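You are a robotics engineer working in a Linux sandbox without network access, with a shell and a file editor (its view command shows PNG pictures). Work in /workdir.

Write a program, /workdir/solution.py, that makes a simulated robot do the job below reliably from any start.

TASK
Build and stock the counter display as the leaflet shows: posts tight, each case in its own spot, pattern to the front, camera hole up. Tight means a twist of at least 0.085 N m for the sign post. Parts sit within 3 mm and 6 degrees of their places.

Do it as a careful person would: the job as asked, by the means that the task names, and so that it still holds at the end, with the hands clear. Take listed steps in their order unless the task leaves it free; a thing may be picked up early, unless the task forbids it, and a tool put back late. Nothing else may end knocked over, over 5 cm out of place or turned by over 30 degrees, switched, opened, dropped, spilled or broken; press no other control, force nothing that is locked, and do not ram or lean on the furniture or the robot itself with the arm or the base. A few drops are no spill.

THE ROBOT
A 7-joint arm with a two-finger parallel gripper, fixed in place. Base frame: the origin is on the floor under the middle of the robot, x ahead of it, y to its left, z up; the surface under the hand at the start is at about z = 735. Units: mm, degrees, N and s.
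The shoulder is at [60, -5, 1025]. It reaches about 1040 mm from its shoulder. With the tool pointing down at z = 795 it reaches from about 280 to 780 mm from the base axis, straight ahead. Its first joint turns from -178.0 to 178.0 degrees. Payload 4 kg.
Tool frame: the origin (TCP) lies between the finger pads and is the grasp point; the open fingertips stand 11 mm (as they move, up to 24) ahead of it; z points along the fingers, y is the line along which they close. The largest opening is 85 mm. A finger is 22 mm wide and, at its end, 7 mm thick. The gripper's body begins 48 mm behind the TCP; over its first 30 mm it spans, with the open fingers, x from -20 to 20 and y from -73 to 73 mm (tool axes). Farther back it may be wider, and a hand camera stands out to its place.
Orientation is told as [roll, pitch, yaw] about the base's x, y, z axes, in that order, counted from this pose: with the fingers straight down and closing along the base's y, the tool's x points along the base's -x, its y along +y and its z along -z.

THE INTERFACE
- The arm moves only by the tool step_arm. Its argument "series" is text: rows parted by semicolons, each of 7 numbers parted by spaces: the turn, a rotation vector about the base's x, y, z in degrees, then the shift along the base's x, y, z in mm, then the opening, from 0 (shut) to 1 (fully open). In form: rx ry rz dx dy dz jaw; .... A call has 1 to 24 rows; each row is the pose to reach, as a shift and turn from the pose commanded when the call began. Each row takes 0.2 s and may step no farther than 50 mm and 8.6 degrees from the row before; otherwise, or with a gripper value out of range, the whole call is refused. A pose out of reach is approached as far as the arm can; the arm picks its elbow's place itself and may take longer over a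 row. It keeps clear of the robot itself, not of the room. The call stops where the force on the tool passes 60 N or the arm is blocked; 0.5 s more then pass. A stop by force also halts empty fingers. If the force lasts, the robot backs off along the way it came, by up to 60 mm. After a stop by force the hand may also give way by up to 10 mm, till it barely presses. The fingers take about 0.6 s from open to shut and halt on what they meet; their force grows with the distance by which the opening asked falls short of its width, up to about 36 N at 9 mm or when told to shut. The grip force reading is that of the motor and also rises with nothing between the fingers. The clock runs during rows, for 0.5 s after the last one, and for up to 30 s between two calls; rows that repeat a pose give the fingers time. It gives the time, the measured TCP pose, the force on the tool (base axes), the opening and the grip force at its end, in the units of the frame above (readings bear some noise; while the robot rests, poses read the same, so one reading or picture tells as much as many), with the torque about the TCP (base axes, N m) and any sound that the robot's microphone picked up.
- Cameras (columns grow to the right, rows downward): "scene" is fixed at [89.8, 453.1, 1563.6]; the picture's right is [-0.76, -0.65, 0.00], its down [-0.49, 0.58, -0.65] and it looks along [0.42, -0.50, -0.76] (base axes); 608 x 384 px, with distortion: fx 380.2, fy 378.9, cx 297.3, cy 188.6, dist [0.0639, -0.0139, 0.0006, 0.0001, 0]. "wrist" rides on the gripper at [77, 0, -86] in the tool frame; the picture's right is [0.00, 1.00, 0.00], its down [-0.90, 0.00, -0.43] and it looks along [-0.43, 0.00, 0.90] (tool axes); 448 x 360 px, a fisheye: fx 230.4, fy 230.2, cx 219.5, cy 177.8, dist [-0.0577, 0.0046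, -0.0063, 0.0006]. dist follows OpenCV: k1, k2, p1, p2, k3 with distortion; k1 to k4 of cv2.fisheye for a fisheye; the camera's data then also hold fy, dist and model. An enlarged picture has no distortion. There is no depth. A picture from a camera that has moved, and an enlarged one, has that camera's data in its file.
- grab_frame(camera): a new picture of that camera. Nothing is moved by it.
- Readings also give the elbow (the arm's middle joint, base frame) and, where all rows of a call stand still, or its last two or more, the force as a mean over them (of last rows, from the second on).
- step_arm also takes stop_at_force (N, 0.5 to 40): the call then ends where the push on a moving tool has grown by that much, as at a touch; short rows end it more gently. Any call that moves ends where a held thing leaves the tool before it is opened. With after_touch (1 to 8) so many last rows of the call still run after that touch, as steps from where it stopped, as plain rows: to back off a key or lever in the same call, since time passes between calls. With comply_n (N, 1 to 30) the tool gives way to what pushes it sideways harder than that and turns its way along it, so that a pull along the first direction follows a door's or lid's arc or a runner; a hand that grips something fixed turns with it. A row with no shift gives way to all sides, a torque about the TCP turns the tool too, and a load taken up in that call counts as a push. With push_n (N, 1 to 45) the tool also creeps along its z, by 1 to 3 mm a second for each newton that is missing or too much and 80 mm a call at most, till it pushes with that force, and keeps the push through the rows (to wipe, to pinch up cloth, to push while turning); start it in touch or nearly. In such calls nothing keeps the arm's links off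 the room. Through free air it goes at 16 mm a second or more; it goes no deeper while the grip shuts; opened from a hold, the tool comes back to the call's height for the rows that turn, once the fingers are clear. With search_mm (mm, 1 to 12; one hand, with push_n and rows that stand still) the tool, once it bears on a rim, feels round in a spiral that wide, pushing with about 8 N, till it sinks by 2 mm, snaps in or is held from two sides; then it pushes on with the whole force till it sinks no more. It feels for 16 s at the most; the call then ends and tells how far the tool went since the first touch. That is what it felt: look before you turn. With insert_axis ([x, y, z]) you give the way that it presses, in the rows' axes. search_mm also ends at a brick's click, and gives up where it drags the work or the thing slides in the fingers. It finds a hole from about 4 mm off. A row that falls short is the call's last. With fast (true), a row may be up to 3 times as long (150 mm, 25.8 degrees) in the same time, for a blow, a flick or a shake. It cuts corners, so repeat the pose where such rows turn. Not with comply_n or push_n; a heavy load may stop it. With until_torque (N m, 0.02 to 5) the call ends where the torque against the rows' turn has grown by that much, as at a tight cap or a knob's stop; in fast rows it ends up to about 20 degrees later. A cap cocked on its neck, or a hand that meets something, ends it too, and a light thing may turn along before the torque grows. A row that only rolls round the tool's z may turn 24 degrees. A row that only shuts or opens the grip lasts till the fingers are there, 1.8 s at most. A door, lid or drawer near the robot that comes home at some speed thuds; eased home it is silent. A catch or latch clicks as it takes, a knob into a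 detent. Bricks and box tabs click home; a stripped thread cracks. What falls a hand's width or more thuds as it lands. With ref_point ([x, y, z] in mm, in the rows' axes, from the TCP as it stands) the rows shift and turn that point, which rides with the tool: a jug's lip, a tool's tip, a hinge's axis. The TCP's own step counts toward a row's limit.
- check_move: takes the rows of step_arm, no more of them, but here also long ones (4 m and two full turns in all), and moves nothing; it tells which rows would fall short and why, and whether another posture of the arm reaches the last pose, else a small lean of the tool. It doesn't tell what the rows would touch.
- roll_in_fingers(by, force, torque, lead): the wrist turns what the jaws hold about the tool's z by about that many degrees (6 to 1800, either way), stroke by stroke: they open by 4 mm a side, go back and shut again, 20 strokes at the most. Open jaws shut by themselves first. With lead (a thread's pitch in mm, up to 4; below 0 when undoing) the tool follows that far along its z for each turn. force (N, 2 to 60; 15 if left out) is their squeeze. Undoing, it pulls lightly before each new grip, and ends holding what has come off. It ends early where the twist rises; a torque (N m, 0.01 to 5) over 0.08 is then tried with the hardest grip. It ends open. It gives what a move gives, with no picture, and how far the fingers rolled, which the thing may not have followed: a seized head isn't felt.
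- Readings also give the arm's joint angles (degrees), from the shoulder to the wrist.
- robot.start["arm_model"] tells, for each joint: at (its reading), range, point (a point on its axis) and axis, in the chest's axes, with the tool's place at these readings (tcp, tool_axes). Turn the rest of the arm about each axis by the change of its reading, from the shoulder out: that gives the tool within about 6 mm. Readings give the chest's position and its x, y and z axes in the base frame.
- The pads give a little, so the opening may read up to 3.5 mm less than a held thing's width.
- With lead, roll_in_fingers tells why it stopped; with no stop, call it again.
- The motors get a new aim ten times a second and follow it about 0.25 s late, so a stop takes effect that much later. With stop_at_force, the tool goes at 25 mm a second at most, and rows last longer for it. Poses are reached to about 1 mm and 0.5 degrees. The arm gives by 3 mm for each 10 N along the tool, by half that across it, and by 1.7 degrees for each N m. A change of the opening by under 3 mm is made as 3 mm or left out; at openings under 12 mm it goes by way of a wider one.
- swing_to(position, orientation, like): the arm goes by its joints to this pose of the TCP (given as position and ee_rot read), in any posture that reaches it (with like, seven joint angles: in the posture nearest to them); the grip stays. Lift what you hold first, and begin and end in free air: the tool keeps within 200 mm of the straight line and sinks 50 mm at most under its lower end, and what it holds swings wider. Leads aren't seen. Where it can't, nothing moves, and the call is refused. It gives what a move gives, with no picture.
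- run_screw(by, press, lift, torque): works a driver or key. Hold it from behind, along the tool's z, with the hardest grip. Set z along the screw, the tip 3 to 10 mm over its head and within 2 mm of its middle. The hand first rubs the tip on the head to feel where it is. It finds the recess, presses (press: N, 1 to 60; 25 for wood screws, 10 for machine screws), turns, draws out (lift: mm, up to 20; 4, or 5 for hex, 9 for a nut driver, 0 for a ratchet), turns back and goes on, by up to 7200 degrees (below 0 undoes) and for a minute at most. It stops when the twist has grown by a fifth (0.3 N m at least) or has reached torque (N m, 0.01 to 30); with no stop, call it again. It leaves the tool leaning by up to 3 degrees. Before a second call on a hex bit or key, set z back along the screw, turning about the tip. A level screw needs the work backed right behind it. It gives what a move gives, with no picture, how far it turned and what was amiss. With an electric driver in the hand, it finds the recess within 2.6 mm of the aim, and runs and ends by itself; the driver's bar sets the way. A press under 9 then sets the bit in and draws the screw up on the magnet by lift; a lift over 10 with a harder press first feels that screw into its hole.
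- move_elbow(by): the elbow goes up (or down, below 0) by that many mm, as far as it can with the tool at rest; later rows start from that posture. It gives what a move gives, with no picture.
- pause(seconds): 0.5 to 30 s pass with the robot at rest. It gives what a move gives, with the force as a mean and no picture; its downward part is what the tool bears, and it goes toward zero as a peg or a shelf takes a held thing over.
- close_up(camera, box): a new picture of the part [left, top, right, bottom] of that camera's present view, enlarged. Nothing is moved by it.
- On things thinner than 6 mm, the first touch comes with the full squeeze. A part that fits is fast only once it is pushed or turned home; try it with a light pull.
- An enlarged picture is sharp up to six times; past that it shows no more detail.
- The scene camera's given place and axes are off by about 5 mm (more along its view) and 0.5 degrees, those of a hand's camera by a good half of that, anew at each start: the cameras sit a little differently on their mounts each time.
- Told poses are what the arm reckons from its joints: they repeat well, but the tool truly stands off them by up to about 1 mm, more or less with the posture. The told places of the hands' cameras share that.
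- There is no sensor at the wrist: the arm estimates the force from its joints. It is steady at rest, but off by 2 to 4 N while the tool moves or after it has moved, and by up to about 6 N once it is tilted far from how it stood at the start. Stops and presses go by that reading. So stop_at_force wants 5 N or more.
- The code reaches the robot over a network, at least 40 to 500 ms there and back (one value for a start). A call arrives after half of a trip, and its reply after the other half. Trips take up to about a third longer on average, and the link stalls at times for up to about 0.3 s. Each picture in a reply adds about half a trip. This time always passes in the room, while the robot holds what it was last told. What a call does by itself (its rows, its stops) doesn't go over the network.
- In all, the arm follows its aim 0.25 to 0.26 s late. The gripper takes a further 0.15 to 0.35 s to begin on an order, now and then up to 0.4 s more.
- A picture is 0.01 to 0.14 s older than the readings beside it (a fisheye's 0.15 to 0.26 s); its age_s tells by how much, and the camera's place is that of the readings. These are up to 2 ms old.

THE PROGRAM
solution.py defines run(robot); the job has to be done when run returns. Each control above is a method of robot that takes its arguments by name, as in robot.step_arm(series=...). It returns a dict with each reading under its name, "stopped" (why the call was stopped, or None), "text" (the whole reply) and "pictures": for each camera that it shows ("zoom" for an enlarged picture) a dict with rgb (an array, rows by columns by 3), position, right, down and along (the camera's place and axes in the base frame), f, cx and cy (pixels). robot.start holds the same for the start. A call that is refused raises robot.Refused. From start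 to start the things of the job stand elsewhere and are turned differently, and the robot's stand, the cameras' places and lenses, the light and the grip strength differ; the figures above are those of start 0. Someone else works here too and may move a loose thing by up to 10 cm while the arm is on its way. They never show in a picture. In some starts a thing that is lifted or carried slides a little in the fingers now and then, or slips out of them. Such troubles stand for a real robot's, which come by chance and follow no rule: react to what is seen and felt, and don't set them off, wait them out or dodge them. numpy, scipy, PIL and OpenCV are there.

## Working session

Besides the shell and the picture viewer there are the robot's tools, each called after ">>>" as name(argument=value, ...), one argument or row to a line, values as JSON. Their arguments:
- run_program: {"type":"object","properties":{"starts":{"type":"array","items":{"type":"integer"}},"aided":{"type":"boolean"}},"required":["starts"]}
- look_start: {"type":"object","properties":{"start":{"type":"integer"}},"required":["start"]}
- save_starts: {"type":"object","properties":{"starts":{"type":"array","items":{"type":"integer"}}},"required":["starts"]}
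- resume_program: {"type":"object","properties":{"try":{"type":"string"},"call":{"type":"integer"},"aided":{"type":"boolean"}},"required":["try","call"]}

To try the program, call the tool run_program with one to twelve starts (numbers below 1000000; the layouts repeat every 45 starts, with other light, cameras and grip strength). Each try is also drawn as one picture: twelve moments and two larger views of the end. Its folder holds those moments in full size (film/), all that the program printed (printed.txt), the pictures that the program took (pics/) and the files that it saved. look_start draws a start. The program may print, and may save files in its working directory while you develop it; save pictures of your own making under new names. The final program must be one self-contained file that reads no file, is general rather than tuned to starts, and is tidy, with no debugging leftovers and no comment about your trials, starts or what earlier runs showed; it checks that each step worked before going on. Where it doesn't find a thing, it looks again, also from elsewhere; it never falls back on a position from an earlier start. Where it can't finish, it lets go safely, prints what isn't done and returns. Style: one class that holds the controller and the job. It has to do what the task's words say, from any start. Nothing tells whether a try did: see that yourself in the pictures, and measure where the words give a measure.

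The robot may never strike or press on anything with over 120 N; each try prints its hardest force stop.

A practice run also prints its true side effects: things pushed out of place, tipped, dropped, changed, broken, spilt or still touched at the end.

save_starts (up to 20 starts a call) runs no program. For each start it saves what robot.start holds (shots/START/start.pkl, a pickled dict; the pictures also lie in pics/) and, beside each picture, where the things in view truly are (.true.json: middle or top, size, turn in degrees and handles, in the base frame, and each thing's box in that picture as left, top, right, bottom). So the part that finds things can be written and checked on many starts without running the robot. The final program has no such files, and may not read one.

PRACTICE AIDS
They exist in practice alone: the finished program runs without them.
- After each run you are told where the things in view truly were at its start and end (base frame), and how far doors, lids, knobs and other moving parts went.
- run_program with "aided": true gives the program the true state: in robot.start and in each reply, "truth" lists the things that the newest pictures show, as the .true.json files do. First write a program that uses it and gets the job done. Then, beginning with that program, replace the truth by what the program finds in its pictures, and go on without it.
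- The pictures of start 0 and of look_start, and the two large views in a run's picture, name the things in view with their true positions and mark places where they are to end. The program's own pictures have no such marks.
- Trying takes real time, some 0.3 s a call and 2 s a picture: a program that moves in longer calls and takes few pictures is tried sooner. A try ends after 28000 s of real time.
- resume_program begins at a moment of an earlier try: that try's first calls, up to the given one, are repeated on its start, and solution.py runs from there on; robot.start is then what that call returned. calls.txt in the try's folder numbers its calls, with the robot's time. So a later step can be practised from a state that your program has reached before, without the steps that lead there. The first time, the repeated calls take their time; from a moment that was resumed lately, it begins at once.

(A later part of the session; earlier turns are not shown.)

>>> run_program(
  starts=[91,92,93,94,95,96,97,98,99,100],
)

```text
start 91: the program ran to its end; ended at 2114 s after 822 calls; force stops 0; side effects: none; picture: runs/051_start91/film.png
truly, at the start (base frame, mm): display plinth middle [371.0, 379.0, 756.0], turned -45.0 degrees; white riser middle [510.0, 52.0, 774.0], turned -52.0 degrees; white riser middle [397.0, 69.0, 774.0], turned 0.0 degrees; display shelf middle [260.0, 270.0, 749.0], turned -45.0 degrees; header sign middle [627.0, 133.0, 782.0], turned 45.0 degrees; yellow price card middle [493.0, 162.0, 770.0], turned -45.0 degrees; red offer card middle [529.0, 197.0, 770.0], turned -45.0 degrees; purple case holder middle [90.0, 425.0, 754.0], turned 125.0 degrees; teal wave phone case middle [92.0, 630.0, 822.0],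 turned -45.0 degrees; purple case holder middle [117.0, 465.0, 754.0], turned -45.0 degrees; orange dotted phone case middle [-15.0, 525.0, 822.0], turned -45.0 degrees; purple case holder middle [153.0, 501.0, 754.0], turned -45.0 degrees; yellow star phone case middle [128.0, 665.0, 822.0], turned -45.0 degrees; purple case holder middle [188.0, 536.0, 754.0], turned -45.0 degrees; white heart phone case middle [21.0, 560.0, 822.0], turned -45.0 degrees; purple case holder middle [224.0, 571.0, 754.0], turned -45.0 degrees
truly, at the end (base frame, mm): display plinth middle [373.0, 381.0, 756.0], turned -45.0 degrees; white riser middle [285.0, 506.0, 792.0], turned 135.0 degrees; display shelf middle [392.0, 400.0, 827.0], turned 135.0 degrees; header sign middle [423.0, 432.0, 1019.0], turned 135.0 degrees; yellow price card middle [271.0, 385.0, 772.0], turned -45.0 degrees; red offer card middle [378.0, 279.0, 772.0], turned -45.0 degrees; purple case holder middle [351.0, 360.0, 772.0], turned -45.0 degrees; teal wave phone case middle [321.0, 470.0, 912.0], turned -45.0 degrees; purple case holder middle [423.0, 290.0, 772.0], turned -44.0 degrees; orange dotted phone case middle [392.0, 400.0, 912.0], turned -45.0 degrees; purple case holder middle [392.0, 401.0, 842.0], turned 135.0 degrees; yellow star phone case middle [464.0, 330.0, 912.0], turned -45.0 degrees; purple case holder middle [464.0, 330.0, 842.0], turned -45.0 degrees; white heart phone case middle [280.0, 430.0, 842.0], turned -45.0 degrees; purple case holder middle [280.0, 430.0, 772.0], turned -45.0 degrees; blue flower phone case middle [351.0, 360.0, 842.0], turned -45.0 degrees
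4 shelf [179] slid [-0.3 -0.3 -5.  -0.  -0.   0.3]
12 case [472] caught 15 [473] search>6
13 case [521] caught 9 [522] search>-5ok
15 case [600] caught 12 [601] search>0ok
18 card [724] search>1ok
19 card [753] slid [-0.1  1.6 -4.1 -0.2 -0.  -0.1] [760] search>0ok
not done: [] calls 822

start 92: the program ran to its end; ended at 1875 s after 856 calls; force stops 0; side effects: none; picture: runs/051_start92/film.png
truly, at the start (base frame, mm): display plinth middle [438.0, 375.0, 756.0], turned -45.0 degrees; white riser middle [457.0, 125.0, 774.0], turned -25.0 degrees; white riser middle [547.0, 16.0, 774.0], turned -38.0 degrees; display shelf middle [329.0, 265.0, 749.0], turned -45.0 degrees; header sign middle [697.0, 131.0, 782.0], turned 45.0 degrees; yellow price card middle [562.0, 159.0, 770.0], turned -45.0 degrees; red offer card middle [598.0, 194.0, 770.0], turned -45.0 degrees; purple case holder middle [148.0, 424.0, 754.0], turned -45.0 degrees; teal wave phone case middle [158.0, 624.0, 822.0], turned -45.0 degrees; purple case holder middle [184.0, 460.0, 754.0], turned -45.0 degrees; orange dotted phone case middle [51.0, 518.0, 822.0], turned -45.0 degrees; purple case holder middle [219.0, 495.0, 754.0], turned -45.0 degrees; yellow star phone case middle [193.0, 660.0, 822.0], turned -45.0 degrees; purple case holder middle [255.0, 530.0, 754.0], turned -45.0 degrees; white heart phone case middle [87.0, 553.0, 822.0], turned -45.0 degrees; purple case holder middle [349.0, 652.0, 753.0], turned -99.0 degrees
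truly, at the end (base frame, mm): display plinth middle [439.0, 376.0, 756.0], turned -45.0 degrees; white riser middle [353.0, 502.0, 792.0], turned 135.0 degrees; white riser middle [565.0, 290.0, 792.0], turned -45.0 degrees; display shelf middle [459.0, 395.0, 827.0], turned 135.0 degrees; header sign middle [490.0, 426.0, 1019.0], turned 135.0 degrees; yellow price card middle [337.0, 381.0, 772.0], turned -45.0 degrees; red offer card middle [443.0, 274.0, 772.0], turned -45.0 degrees; purple case holder middle [530.0, 325.0, 842.0], turned -45.0 degrees; teal wave phone case middle [387.0, 466.0, 912.0], turned -45.0 degrees; purple case holder middle [459.0, 395.0, 842.0], turned 135.0 degrees; orange dotted phone case middle [459.0, 395.0, 912.0], turned -45.0 degrees; purple case holder middle [417.0, 354.0, 772.0], turned -45.0 degrees; yellow star phone case middle [529.0, 325.0, 912.0], turned -45.0 degrees; purple case holder middle [347.0, 425.0, 772.0], turned 135.0 degrees; white heart phone case middle [346.0, 426.0, 842.0], turned -45.0 degrees; purple case holder middle [388.0, 466.0, 842.0], turned 135.0 degrees
1 post [84] caught 12 [94] caught 12 [104] caught 13
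10 holder [414] cost 182 parks [432] caught 14
18 card [761] search>0ok
19 card [797] search>1ok
not done: [] calls 856

start 93: the program ran to its end; ended at 1868 s after 816 calls; force stops 0; side effects: none; picture: runs/051_start93/film.png
truly, at the start (base frame, mm): display plinth middle [483.0, -170.0, 756.0], turned -90.0 degrees; white riser middle [320.0, -399.0, 774.0], turned -5.0 degrees; white riser middle [362.0, -522.0, 774.0], turned 4.0 degrees; display shelf middle [315.0, -177.0, 749.0], turned -89.0 degrees; header sign middle [491.0, -525.0, 782.0], turned 0.0 degrees; yellow price card middle [417.0, -410.0, 770.0], turned -90.0 degrees; red offer card middle [467.0, -410.0, 770.0], turned -90.0 degrees; purple case holder middle [314.0, 71.0, 754.0], turned -90.0 degrees; teal wave phone case middle [463.0, 205.0, 822.0], turned -90.0 degrees; purple case holder middle [364.0, 70.0, 754.0], turned -90.0 degrees; orange dotted phone case middle [313.0, 206.0, 822.0], turned -90.0 degrees; purple case holder middle [414.0, 70.0, 754.0], turned -90.0 degrees; yellow star phone case middle [513.0, 204.0, 822.0], turned -90.0 degrees; purple case holder middle [464.0, 70.0, 754.0], turned -90.0 degrees; white heart phone case middle [363.0, 205.0, 822.0], turned -90.0 degrees; purple case holder middle [687.0, -45.0, 748.0], turned -151.0 degrees
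truly, at the end (base frame, mm): display plinth middle [485.0, -169.0, 756.0], turned -90.0 degrees; white riser middle [512.0, -19.0, 792.0], turned 90.0 degrees; display shelf middle [513.0, -169.0, 827.0], turned 90.0 degrees; header sign middle [556.0, -169.0, 1019.0], turned 90.0 degrees; yellow price card middle [417.0, -95.0, 772.0], turned -90.0 degrees; red offer card middle [417.0, -244.0, 772.0], turned -90.0 degrees; purple case holder middle [454.0, -270.0, 772.0], turned -90.0 degrees; teal wave phone case middle [512.0, -68.0, 912.0], turned -90.0 degrees; purple case holder middle [455.0, -170.0, 772.0], turned 90.0 degrees; orange dotted phone case middle [512.0, -168.0, 912.0], turned -89.0 degrees; purple case holder middle [455.0, -70.0, 772.0], turned 90.0 degrees; yellow star phone case middle [513.0, -268.0, 912.0], turned -89.0 degrees; purple case holder middle [513.0, -268.0, 842.0], turned -89.0 degrees; white heart phone case middle [455.0, -70.0, 842.0], turned -90.0 degrees; purple case holder middle [513.0, -168.0, 842.0], turned 91.0 degrees; blue flower phone case middle [454.0, -170.0, 842.0], turned -90.0 degrees
2 riser [122] caught 6
7 holder holder: the fingers did not close on the part
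12 case case: the rack was not seen
13 case [527] caught 7 [528] search>-4ok
14 case [578] caught 15 [579] search>-1ok
16 case [645] caught 7 [646] search>-1ok
18 card [725] search>0ok
19 card [747] slid [-0.2  0.4 -4.2 -0.1 -0.  -0.2] [756] search>-1ok
not done: [] calls 816

start 94: the program ran to its end; ended at 2304 s after 881 calls; force stops 0; side effects: none; picture: runs/051_start94/film.png
truly, at the start (base frame, mm): display plinth middle [444.0, 317.0, 756.0], turned -33.0 degrees; white riser middle [566.0, -40.0, 774.0], turned 56.0 degrees; white riser middle [483.0, -26.0, 774.0], turned 63.0 degrees; display shelf middle [329.0, 194.0, 749.0], turned -45.0 degrees; header sign middle [697.0, 60.0, 782.0], turned 45.0 degrees; yellow price card middle [562.0, 88.0, 770.0], turned -45.0 degrees; red offer card middle [598.0, 124.0, 770.0], turned -45.0 degrees; purple case holder middle [148.0, 354.0, 754.0], turned -45.0 degrees; teal wave phone case middle [158.0, 553.0, 822.0], turned -45.0 degrees; purple case holder middle [184.0, 389.0, 754.0], turned -45.0 degrees; orange dotted phone case middle [51.0, 447.0, 822.0], turned -45.0 degrees; purple case holder middle [219.0, 424.0, 754.0], turned -45.0 degrees; yellow star phone case middle [193.0, 589.0, 822.0], turned -45.0 degrees; purple case holder middle [255.0, 460.0, 754.0], turned -45.0 degrees; white heart phone case middle [87.0, 483.0, 822.0], turned -45.0 degrees; purple case holder middle [290.0, 495.0, 754.0], turned -45.0 degrees
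truly, at the end (base frame, mm): display plinth middle [445.0, 317.0, 756.0], turned -33.0 degrees; white riser middle [334.0, 422.0, 792.0], turned 147.0 degrees; display shelf middle [460.0, 341.0, 827.0], turned -33.0 degrees; header sign middle [484.0, 377.0, 1019.0], turned 147.0 degrees; yellow price card middle [345.0, 301.0, 772.0], turned -33.0 degrees; red offer card middle [471.0, 219.0, 772.0], turned -33.0 degrees; purple case holder middle [459.0, 341.0, 842.0], turned -32.0 degrees; teal wave phone case middle [375.0, 394.0, 912.0], turned -33.0 degrees; purple case holder middle [544.0, 287.0, 842.0], turned -33.0 degrees; orange dotted phone case middle [460.0, 340.0, 912.0], turned -32.0 degrees; purple case holder middle [345.0, 346.0, 772.0], turned -33.0 degrees; yellow star phone case middle [544.0, 287.0, 912.0], turned -33.0 degrees; purple case holder middle [513.0, 238.0, 772.0], turned -33.0 degrees; white heart phone case middle [345.0, 345.0, 842.0], turned -33.0 degrees; purple case holder middle [428.0, 292.0, 772.0], turned 147.0 degrees; blue flower phone case middle [429.0, 292.0, 842.0], turned -33.0 degrees
2 riser [113] LEFT riser: the part slipped out
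2 riser [122] found [ 218. -268.  -17.] up [0. 0. 1.]
4 shelf [206] caught 5 shelf: the fingers met something
4 shelf shelf: the part is not where it was left
4 shelf [224] found [  39. -152.  -18.] up [0. 0. 1.]
11 sign [506] slid [-0.4 -0.3 -4.4  0.1  0.   0.1]
15 case [660] slid [ 0.6  0.  -0.3 -1.   3.1 -0.9]
18 card [798] search>0ok
19 card [831] search>0ok
not done: [] calls 881

start 95: the program ran to its end; ended at 2295 s after 924 calls; force stops 0; side effects: none; picture: runs/051_start95/film.png
truly, at the start (base frame, mm): display plinth middle [368.0, 375.0, 756.0], turned -45.0 degrees; white riser middle [472.0, 17.0, 774.0], turned -61.0 degrees; white riser middle [429.0, 45.0, 774.0], turned 132.0 degrees; display shelf middle [258.0, 265.0, 749.0], turned -45.0 degrees; header sign middle [626.0, 131.0, 782.0], turned 45.0 degrees; yellow price card middle [491.0, 159.0, 770.0], turned -45.0 degrees; red offer card middle [527.0, 194.0, 770.0], turned -45.0 degrees; purple case holder middle [78.0, 424.0, 754.0], turned -45.0 degrees; teal wave phone case middle [87.0, 624.0, 822.0], turned -45.0 degrees; purple case holder middle [113.0, 460.0, 754.0], turned -45.0 degrees; orange dotted phone case middle [-19.0, 518.0, 822.0], turned -45.0 degrees; purple case holder middle [148.0, 495.0, 754.0], turned -45.0 degrees; yellow star phone case middle [122.0, 660.0, 822.0], turned -45.0 degrees; purple case holder middle [184.0, 530.0, 754.0], turned -45.0 degrees; white heart phone case middle [16.0, 553.0, 822.0], turned -45.0 degrees; purple case holder middle [444.0, 618.0, 748.0], turned 147.0 degrees
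truly, at the end (base frame, mm): display plinth middle [369.0, 377.0, 756.0], turned -45.0 degrees; white riser middle [496.0, 291.0, 792.0], turned -44.0 degrees; display shelf middle [389.0, 396.0, 827.0], turned 136.0 degrees; header sign middle [419.0, 428.0, 1019.0], turned 136.0 degrees; yellow price card middle [267.0, 380.0, 772.0], turned -45.0 degrees; red offer card middle [374.0, 275.0, 772.0], turned -45.0 degrees; purple case holder middle [348.0, 356.0, 772.0], turned 136.0 degrees; teal wave phone case middle [318.0, 466.0, 912.0], turned -44.0 degrees; purple case holder middle [276.0, 426.0, 772.0], turned -44.0 degrees; orange dotted phone case middle [388.0, 396.0, 912.0], turned -44.0 degrees; purple case holder middle [461.0, 326.0, 842.0], turned -45.0 degrees; yellow star phone case middle [461.0, 326.0, 912.0], turned -45.0 degrees; purple case holder middle [389.0, 396.0, 842.0], turned -44.0 degrees; white heart phone case middle [276.0, 426.0, 842.0], turned -44.0 degrees; purple case holder middle [419.0, 286.0, 772.0], turned 135.0 degrees; blue flower phone case middle [347.0, 356.0, 842.0], turned -44.0 degrees
1 post [93] caught 11
10 holder [395] cost 180 parks [404] LEFT holder: the part slipped out
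10 holder [412] found [-126.  241.  -25.] up [0. 0. 1.]
10 holder [441] cost 180 parks [448] LEFT holder: the part slipped out
10 holder [456] found [-123.  241.  -24.] up [0. 0. 1.]
10 holder [484] cost 180 parks [501] caught 15
12 case [602] caught 14 [603] search>-1ok
13 case [635] caught 8 [636] search>-4ok
18 card [827] search>0ok
19 card [864] search>0ok
not done: [] calls 924

start 96: the program ran to its end; ended at 2191 s after 1051 calls; force stops 0; side effects: none; picture: runs/051_start96/film.png
truly, at the start (base frame, mm): display plinth middle [471.0, 358.0, 756.0], turned -45.0 degrees; white riser middle [614.0, -3.0, 774.0], turned 142.0 degrees; white riser middle [543.0, 57.0, 774.0], turned -10.0 degrees; display shelf middle [362.0, 248.0, 749.0], turned -45.0 degrees; header sign middle [730.0, 115.0, 782.0], turned 45.0 degrees; yellow price card middle [595.0, 142.0, 770.0], turned -45.0 degrees; red offer card middle [631.0, 178.0, 770.0], turned -45.0 degrees; purple case holder middle [181.0, 406.0, 754.0], turned -45.0 degrees; teal wave phone case middle [189.0, 606.0, 822.0], turned -45.0 degrees; purple case holder middle [216.0, 441.0, 754.0], turned -45.0 degrees; orange dotted phone case middle [83.0, 499.0, 822.0], turned -45.0 degrees; purple case holder middle [251.0, 477.0, 754.0], turned -45.0 degrees; yellow star phone case middle [224.0, 641.0, 822.0], turned -45.0 degrees; purple case holder middle [286.0, 512.0, 754.0], turned -45.0 degrees; white heart phone case middle [118.0, 535.0, 822.0], turned -45.0 degrees; purple case holder middle [584.0, 460.0, 752.0], turned -140.0 degrees
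truly, at the end (base frame, mm): display plinth middle [472.0, 360.0, 756.0], turned -44.0 degrees; white riser middle [599.0, 276.0, 792.0], turned 136.0 degrees; white riser middle [383.0, 485.0, 792.0], turned 136.0 degrees; display shelf middle [491.0, 381.0, 827.0], turned 136.0 degrees; header sign middle [521.0, 412.0, 1019.0], turned 136.0 degrees; yellow price card middle [370.0, 364.0, 772.0], turned -44.0 degrees; red offer card middle [478.0, 259.0, 772.0], turned -44.0 degrees; purple case holder middle [379.0, 408.0, 772.0], turned -44.0 degrees; teal wave phone case middle [419.0, 450.0, 912.0], turned -44.0 degrees; purple case holder middle [563.0, 312.0, 842.0], turned -44.0 degrees; orange dotted phone case middle [490.0, 380.0, 912.0], turned -44.0 degrees; purple case holder middle [523.0, 270.0, 772.0], turned 136.0 degrees; yellow star phone case middle [563.0, 312.0, 912.0], turned -44.0 degrees; purple case holder middle [451.0, 339.0, 772.0], turned -44.0 degrees; white heart phone case middle [110.0, 729.0, 744.0], turned 103.0 degrees; purple case holder middle [491.0, 381.0, 842.0], turned 136.0 degrees
1 post [89] caught 12 [104] caught 13 [114] caught 13
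3 riser [196] caught 6 [206] caught 6
12 case [513] slid [-0.1  0.4  1.1 -0.4  3.4 -1.2]
15 case [631] LEFT case: the part slipped out
15 case [640] found [-473.   79.  -12.] up [ 0.02  1.   -0.03]
15 case [676] found [-474.   77.  -14.] up [ 0.05  1.   -0.04] case: the part cannot be gripped where it lies
15 case [685] found [-556.  -49.  -15.] up [-0.11  0.99  0.02]
15 case case: the part cannot be gripped where it lies
15 case [715] found [-474.   77.  -12.] up [-0.08 -1.   -0.02]
15 case case: the part cannot be gripped where it lies
15 case [757] found [-555.  -48.  -18.] up [-0.06  1.    0.02]
15 case case: the part cannot be gripped where it lies
15 case [790] found [-555.  -48.  -17.] up [-0.06  1.    0.03]
not done: [15] calls 1051

start 97: the program ran to its end; ended at 2106 s after 1175 calls; force stops 0; side effects: none; picture: runs/051_start97/film.png
truly, at the start (base frame, mm): display plinth middle [475.0, -145.0, 756.0], turned -90.0 degrees; white riser middle [273.0, -449.0, 774.0], turned 24.0 degrees; white riser middle [286.0, -385.0, 774.0], turned 9.0 degrees; display shelf middle [320.0, -145.0, 749.0], turned -90.0 degrees; header sign middle [485.0, -500.0, 782.0], turned 0.0 degrees; yellow price card middle [410.0, -385.0, 770.0], turned -90.0 degrees; red offer card middle [460.0, -385.0, 770.0], turned -90.0 degrees; purple case holder middle [305.0, 95.0, 754.0], turned -90.0 degrees; teal wave phone case middle [453.0, 230.0, 822.0], turned -90.0 degrees; purple case holder middle [355.0, 95.0, 754.0], turned -90.0 degrees; orange dotted phone case middle [303.0, 230.0, 822.0], turned -90.0 degrees; purple case holder middle [405.0, 95.0, 754.0], turned -90.0 degrees; yellow star phone case middle [503.0, 230.0,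 822.0], turned -90.0 degrees; purple case holder middle [455.0, 95.0, 754.0], turned -90.0 degrees; white heart phone case middle [353.0, 230.0, 822.0], turned -90.0 degrees; purple case holder middle [690.0, -26.0, 748.0], turned 62.0 degrees
truly, at the end (base frame, mm): display plinth middle [477.0, -145.0, 756.0], turned -90.0 degrees; white riser middle [507.0, -294.0, 792.0], turned -89.0 degrees; white riser middle [504.0, 6.0, 792.0], turned 91.0 degrees; display shelf middle [505.0, -144.0, 827.0], turned 91.0 degrees; header sign middle [435.0, -314.0, 783.0], turned 87.0 degrees; yellow price card middle [408.0, -71.0, 772.0], turned -90.0 degrees; red offer card middle [462.0, -385.0, 770.0], turned -90.0 degrees; purple case holder middle [446.0, -45.0, 772.0], turned 90.0 degrees; teal wave phone case middle [504.0, -44.0, 912.0], turned -89.0 degrees; purple case holder middle [507.0, -244.0, 842.0], turned -90.0 degrees; orange dotted phone case middle [505.0, -143.0, 912.0], turned -89.0 degrees; purple case holder middle [448.0, -245.0, 772.0], turned -89.0 degrees; yellow star phone case middle [507.0, -244.0, 912.0], turned -90.0 degrees; purple case holder middle [447.0, -145.0, 772.0], turned -90.0 degrees; white heart phone case middle [446.0, -45.0, 842.0], turned -90.0 degrees; purple case holder middle [505.0, -144.0, 842.0], turned 91.0 degrees
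4 shelf [193] slid [ 0.5  0.2 -6.5 -0.1 -0.   0.2] [200] LEFT shelf: the part slipped out
4 shelf [209] found [ 0. 28. 60.] up [ 0.   -0.01  1.  ]
11 sign [420] LEFT sign: the part slipped out
11 sign [428] found [169. -70.  22.] up [-0.19 -0.98  0.08]
11 sign sign: the part cannot be gripped where it lies
11 sign [461] found [170. -70.  24.] up [-0.19 -0.98  0.08]
11 sign sign: the part cannot be gripped where it lies
11 sign [495] found [168. -74.  23.] up [-0.2  -0.97  0.1 ]
11 sign sign: the part cannot be gripped where it lies
11 sign [528] found [169. -71.  23.] up [-0.2  -0.98  0.09]
11 sign sign: the part cannot be gripped where it lies
11 sign [561] found [170. -70.  23.] up [-0.19 -0.98  0.08]
11 sign sign: the part cannot be gripped where it lies
not done: [11, 17, 19] calls 965

start 98: the program ran to its end; ended at 2105 s after 798 calls; force stops 0; side effects: none; picture: runs/051_start98/film.png
truly, at the start (base frame, mm): display plinth middle [403.0, 410.0, 756.0], turned -45.0 degrees; white riser middle [452.0, 115.0, 774.0], turned 63.0 degrees; white riser middle [520.0, 110.0, 774.0], turned -59.0 degrees; display shelf middle [293.0, 301.0, 749.0], turned -45.0 degrees; header sign middle [661.0, 166.0, 782.0], turned 45.0 degrees; yellow price card middle [527.0, 194.0, 770.0], turned -45.0 degrees; red offer card middle [562.0, 230.0, 770.0], turned -45.0 degrees; purple case holder middle [113.0, 460.0, 754.0], turned -45.0 degrees; teal wave phone case middle [122.0, 660.0, 822.0], turned -45.0 degrees; purple case holder middle [148.0, 495.0, 754.0], turned -45.0 degrees; orange dotted phone case middle [16.0, 553.0, 822.0], turned -45.0 degrees; purple case holder middle [184.0, 530.0, 754.0], turned -45.0 degrees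; yellow star phone case middle [158.0, 695.0, 822.0], turned -45.0 degrees; purple case holder middle [219.0, 566.0, 754.0], turned -45.0 degrees; white heart phone case middle [51.0, 589.0, 822.0], turned -45.0 degrees; purple case holder middle [413.0, 674.0, 748.0], turned 105.0 degrees
truly, at the end (base frame, mm): display plinth middle [403.0, 411.0, 756.0], turned -45.0 degrees; white riser middle [317.0, 537.0, 792.0], turned 135.0 degrees; white riser middle [529.0, 324.0, 792.0], turned -45.0 degrees; display shelf middle [423.0, 431.0, 827.0], turned 135.0 degrees; header sign middle [454.0, 461.0, 1019.0], turned 135.0 degrees; yellow price card middle [302.0, 415.0, 772.0], turned -45.0 degrees; red offer card middle [408.0, 308.0, 772.0], turned -45.0 degrees; purple case holder middle [423.0, 431.0, 842.0], turned -45.0 degrees; teal wave phone case middle [352.0, 502.0, 912.0], turned -44.0 degrees; purple case holder middle [352.0, 502.0, 842.0], turned 136.0 degrees; orange dotted phone case middle [423.0, 431.0, 912.0], turned -45.0 degrees; purple case holder middle [311.0, 461.0, 772.0], turned 135.0 degrees; yellow star phone case middle [494.0, 360.0, 912.0], turned -46.0 degrees; purple case holder middle [493.0, 360.0, 842.0], turned -46.0 degrees; white heart phone case middle [312.0, 461.0, 842.0], turned -45.0 degrees; purple case holder middle [453.0, 319.0, 772.0], turned -45.0 degrees
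1 post [85] caught 11
12 case [484] caught 15 [485] search>-1ok
14 case [575] caught 13 [576] search>0ok
16 case [643] caught 9 [644] search>-1ok
18 card [725] search>0ok
19 card [761] search>0ok
not done: [] calls 798

start 99: the program ran to its end; ended at 1914 s after 844 calls; force stops 0; side effects: none; picture: runs/051_start99/film.png
truly, at the start (base frame, mm): display plinth middle [483.0, 45.0, 756.0], turned -90.0 degrees; white riser middle [278.0, -253.0, 774.0], turned 179.0 degrees; white riser middle [325.0, -273.0, 774.0], turned 96.0 degrees; display shelf middle [328.0, 46.0, 749.0], turned -90.0 degrees; header sign middle [490.0, -310.0, 782.0], turned 0.0 degrees; yellow price card middle [416.0, -194.0, 770.0], turned -90.0 degrees; red offer card middle [466.0, -195.0, 770.0], turned -90.0 degrees; purple case holder middle [314.0, 286.0, 754.0], turned -90.0 degrees; teal wave phone case middle [463.0, 420.0, 822.0], turned -90.0 degrees; purple case holder middle [364.0, 286.0, 754.0], turned -90.0 degrees; orange dotted phone case middle [313.0, 421.0, 822.0], turned -90.0 degrees; purple case holder middle [414.0, 286.0, 754.0], turned -90.0 degrees; yellow star phone case middle [513.0, 420.0, 822.0], turned -90.0 degrees; purple case holder middle [464.0, 285.0, 754.0], turned -90.0 degrees; white heart phone case middle [363.0, 421.0, 822.0], turned -90.0 degrees; purple case holder middle [514.0, 285.0, 754.0], turned -90.0 degrees
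truly, at the end (base frame, mm): display plinth middle [484.0, 45.0, 756.0], turned -90.0 degrees; white riser middle [511.0, 196.0, 792.0], turned 90.0 degrees; white riser middle [511.0, -104.0, 792.0], turned 90.0 degrees; display shelf middle [511.0, 46.0, 827.0], turned 90.0 degrees; header sign middle [555.0, 45.0, 1019.0], turned 90.0 degrees; yellow price card middle [416.0, 121.0, 772.0], turned -90.0 degrees; red offer card middle [415.0, -30.0, 772.0], turned -90.0 degrees; purple case holder middle [453.0, 145.0, 772.0], turned -90.0 degrees; teal wave phone case middle [510.0, 146.0, 912.0], turned -90.0 degrees; orange dotted phone case middle [510.0, 46.0, 912.0], turned -91.0 degrees; purple case holder middle [453.0, -55.0, 772.0], turned -90.0 degrees; yellow star phone case middle [510.0, -54.0, 912.0], turned -90.0 degrees; purple case holder middle [453.0, 46.0, 772.0], turned -90.0 degrees; white heart phone case middle [453.0, 145.0, 842.0], turned -90.0 degrees; purple case holder middle [511.0, 46.0, 842.0], turned -91.0 degrees; blue flower phone case middle [453.0, 46.0, 842.0], turned -90.0 degrees
12 case [494] caught 15 [495] search>-1ok
13 case [530] caught 5 [531] search>-6ok
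18 card [725] search>-0ok
19 card [762] search>0ok
13 case case: the plinth was not seen
13 case [841] found [ 0. 25. 80.] up [0. 0. 1.]
not done: [] calls 844

start 100: the program ran to its end; ended at 1870 s after 818 calls; force stops 0; side effects: none; picture: runs/051_start100/film.png
truly, at the start (base frame, mm): display plinth middle [474.0, 339.0, 756.0], turned -45.0 degrees; white riser middle [600.0, 16.0, 774.0], turned 8.0 degrees; white riser middle [559.0, 81.0, 774.0], turned 8.0 degrees; display shelf middle [364.0, 230.0, 749.0], turned -45.0 degrees; header sign middle [732.0, 95.0, 782.0], turned 45.0 degrees; yellow price card middle [598.0, 124.0, 770.0], turned -45.0 degrees; red offer card middle [633.0, 159.0, 770.0], turned -45.0 degrees; purple case holder middle [184.0, 389.0, 754.0], turned -45.0 degrees; teal wave phone case middle [193.0, 589.0, 822.0], turned -45.0 degrees; purple case holder middle [219.0, 424.0, 754.0], turned -45.0 degrees; orange dotted phone case middle [87.0, 483.0, 822.0], turned -45.0 degrees; purple case holder middle [255.0, 460.0, 754.0], turned -45.0 degrees; yellow star phone case middle [228.0, 624.0, 822.0], turned -45.0 degrees; purple case holder middle [284.0, 520.0, 754.0], turned -81.0 degrees; white heart phone case middle [122.0, 518.0, 822.0], turned -45.0 degrees; purple case holder middle [588.0, 509.0, 748.0], turned 37.0 degrees
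truly, at the end (base frame, mm): display plinth middle [474.0, 341.0, 756.0], turned -45.0 degrees; white riser middle [601.0, 255.0, 792.0], turned -45.0 degrees; white riser middle [387.0, 466.0, 792.0], turned 135.0 degrees; display shelf middle [494.0, 360.0, 827.0], turned 135.0 degrees; header sign middle [524.0, 391.0, 1019.0], turned 135.0 degrees; yellow price card middle [373.0, 345.0, 772.0], turned -44.0 degrees; red offer card middle [479.0, 239.0, 772.0], turned -45.0 degrees; purple case holder middle [565.0, 289.0, 842.0], turned -45.0 degrees; teal wave phone case middle [423.0, 430.0, 912.0], turned -44.0 degrees; purple case holder middle [454.0, 319.0, 772.0], turned -45.0 degrees; orange dotted phone case middle [494.0, 360.0, 912.0], turned -45.0 degrees; purple case holder middle [383.0, 390.0, 772.0], turned -44.0 degrees; yellow star phone case middle [565.0, 289.0, 912.0], turned -45.0 degrees; purple case holder middle [494.0, 360.0, 842.0], turned 135.0 degrees; white heart phone case middle [383.0, 390.0, 842.0], turned -44.0 degrees; purple case holder middle [524.0, 250.0, 772.0], turned -45.0 degrees
7 holder [315] caught 6
18 card [744] search>-0ok
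19 card [781] search>-0ok
not done: [] calls 818
```

```bash
cd /workdir; ls; ls dev dev/src; wc -l dev/src/*.py; ls runs | tail -15
```

```text
dev
pics
runs
shots
solution.py
start0
tmp
dev:
__pycache__
e1.py
e10.py
e11.py
e12.py
e13.py
e14.py
e15.py
e16.py
e17.py
e18.py
e2.py
e3.py
e4.py
e5.py
e6.py
e7.py
e8.py
e9.py
ef.py
ex.py
go.sh
he0.pkl
kin.py
lg.sh
lib.py
m1.py
m2.py
m3.py
m4.py
m5.py
mk.sh
off.py
p1.py
p2.py
p3.py
p4.py
p5.py
p6.py
p7.py
p8.py
src
src_bak13
sub.py
t1.py
t10.py
t11.py
t12.py
t13.py
t14.py
t15.py
t16.py
t17.py
t18.py
t19.py
t2.py
t20.py
t21.py
t22.py
t23.py
t24.py
t25.py
t26.py
t27.py
t28.py
t29.py
t3.py
t30.py
t31.py
t32.py
t33.py
t34.py
t35.py
t36.py
t37.py
t38.py
t39.py
t4.py
t40.py
t41.py
t42.py
t43.py
t44.py
t45.py
t46.py
t47.py
t48.py
t49.py
t5.py
t6.py
t7.py
t8.py
t9.py
tmp47.txt
tools.py

dev/src:
a_geom.py
b_shapes.py
c_vision.py
d_job.py
e_class.py
f_1find.py
f_2plan.py
f_3act.py
f_4job.py
harness.py
main_all.py
main_collect.py
main_drop.py
main_final.py
main_photo.py
main_post.py
main_post2.py
main_prep.py
main_res.py
main_steps.py
main_trim.py
main_win.py
main_win2.py
main_x.py
   167 dev/src/a_geom.py
   148 dev/src/b_shapes.py
   195 dev/src/c_vision.py
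    97 dev/src/d_job.py
   388 dev/src/e_class.py
   274 dev/src/f_1find.py
   177 dev/src/f_2plan.py
   334 dev/src/f_3act.py
    99 dev/src/f_4job.py
   191 dev/src/harness.py
    10 dev/src/main_all.py
    17 dev/src/main_collect.py
    15 dev/src/main_drop.py
     4 dev/src/main_final.py
    23 dev/src/main_photo.py
    16 dev/src/main_post.py
    34 dev/src/main_post2.py
     6 dev/src/main_prep.py
    14 dev/src/main_res.py
    13 dev/src/main_steps.py
    28 dev/src/main_trim.py
    27 dev/src/main_win.py
    46 dev/src/main_win2.py
    21 dev/src/main_x.py
  2344 total
049_start58
049_start60
049_start62
049_start90
050_start60
051_start100
051_start91
051_start92
051_start93
051_start94
051_start95
051_start96
051_start97
051_start98
051_start99
```

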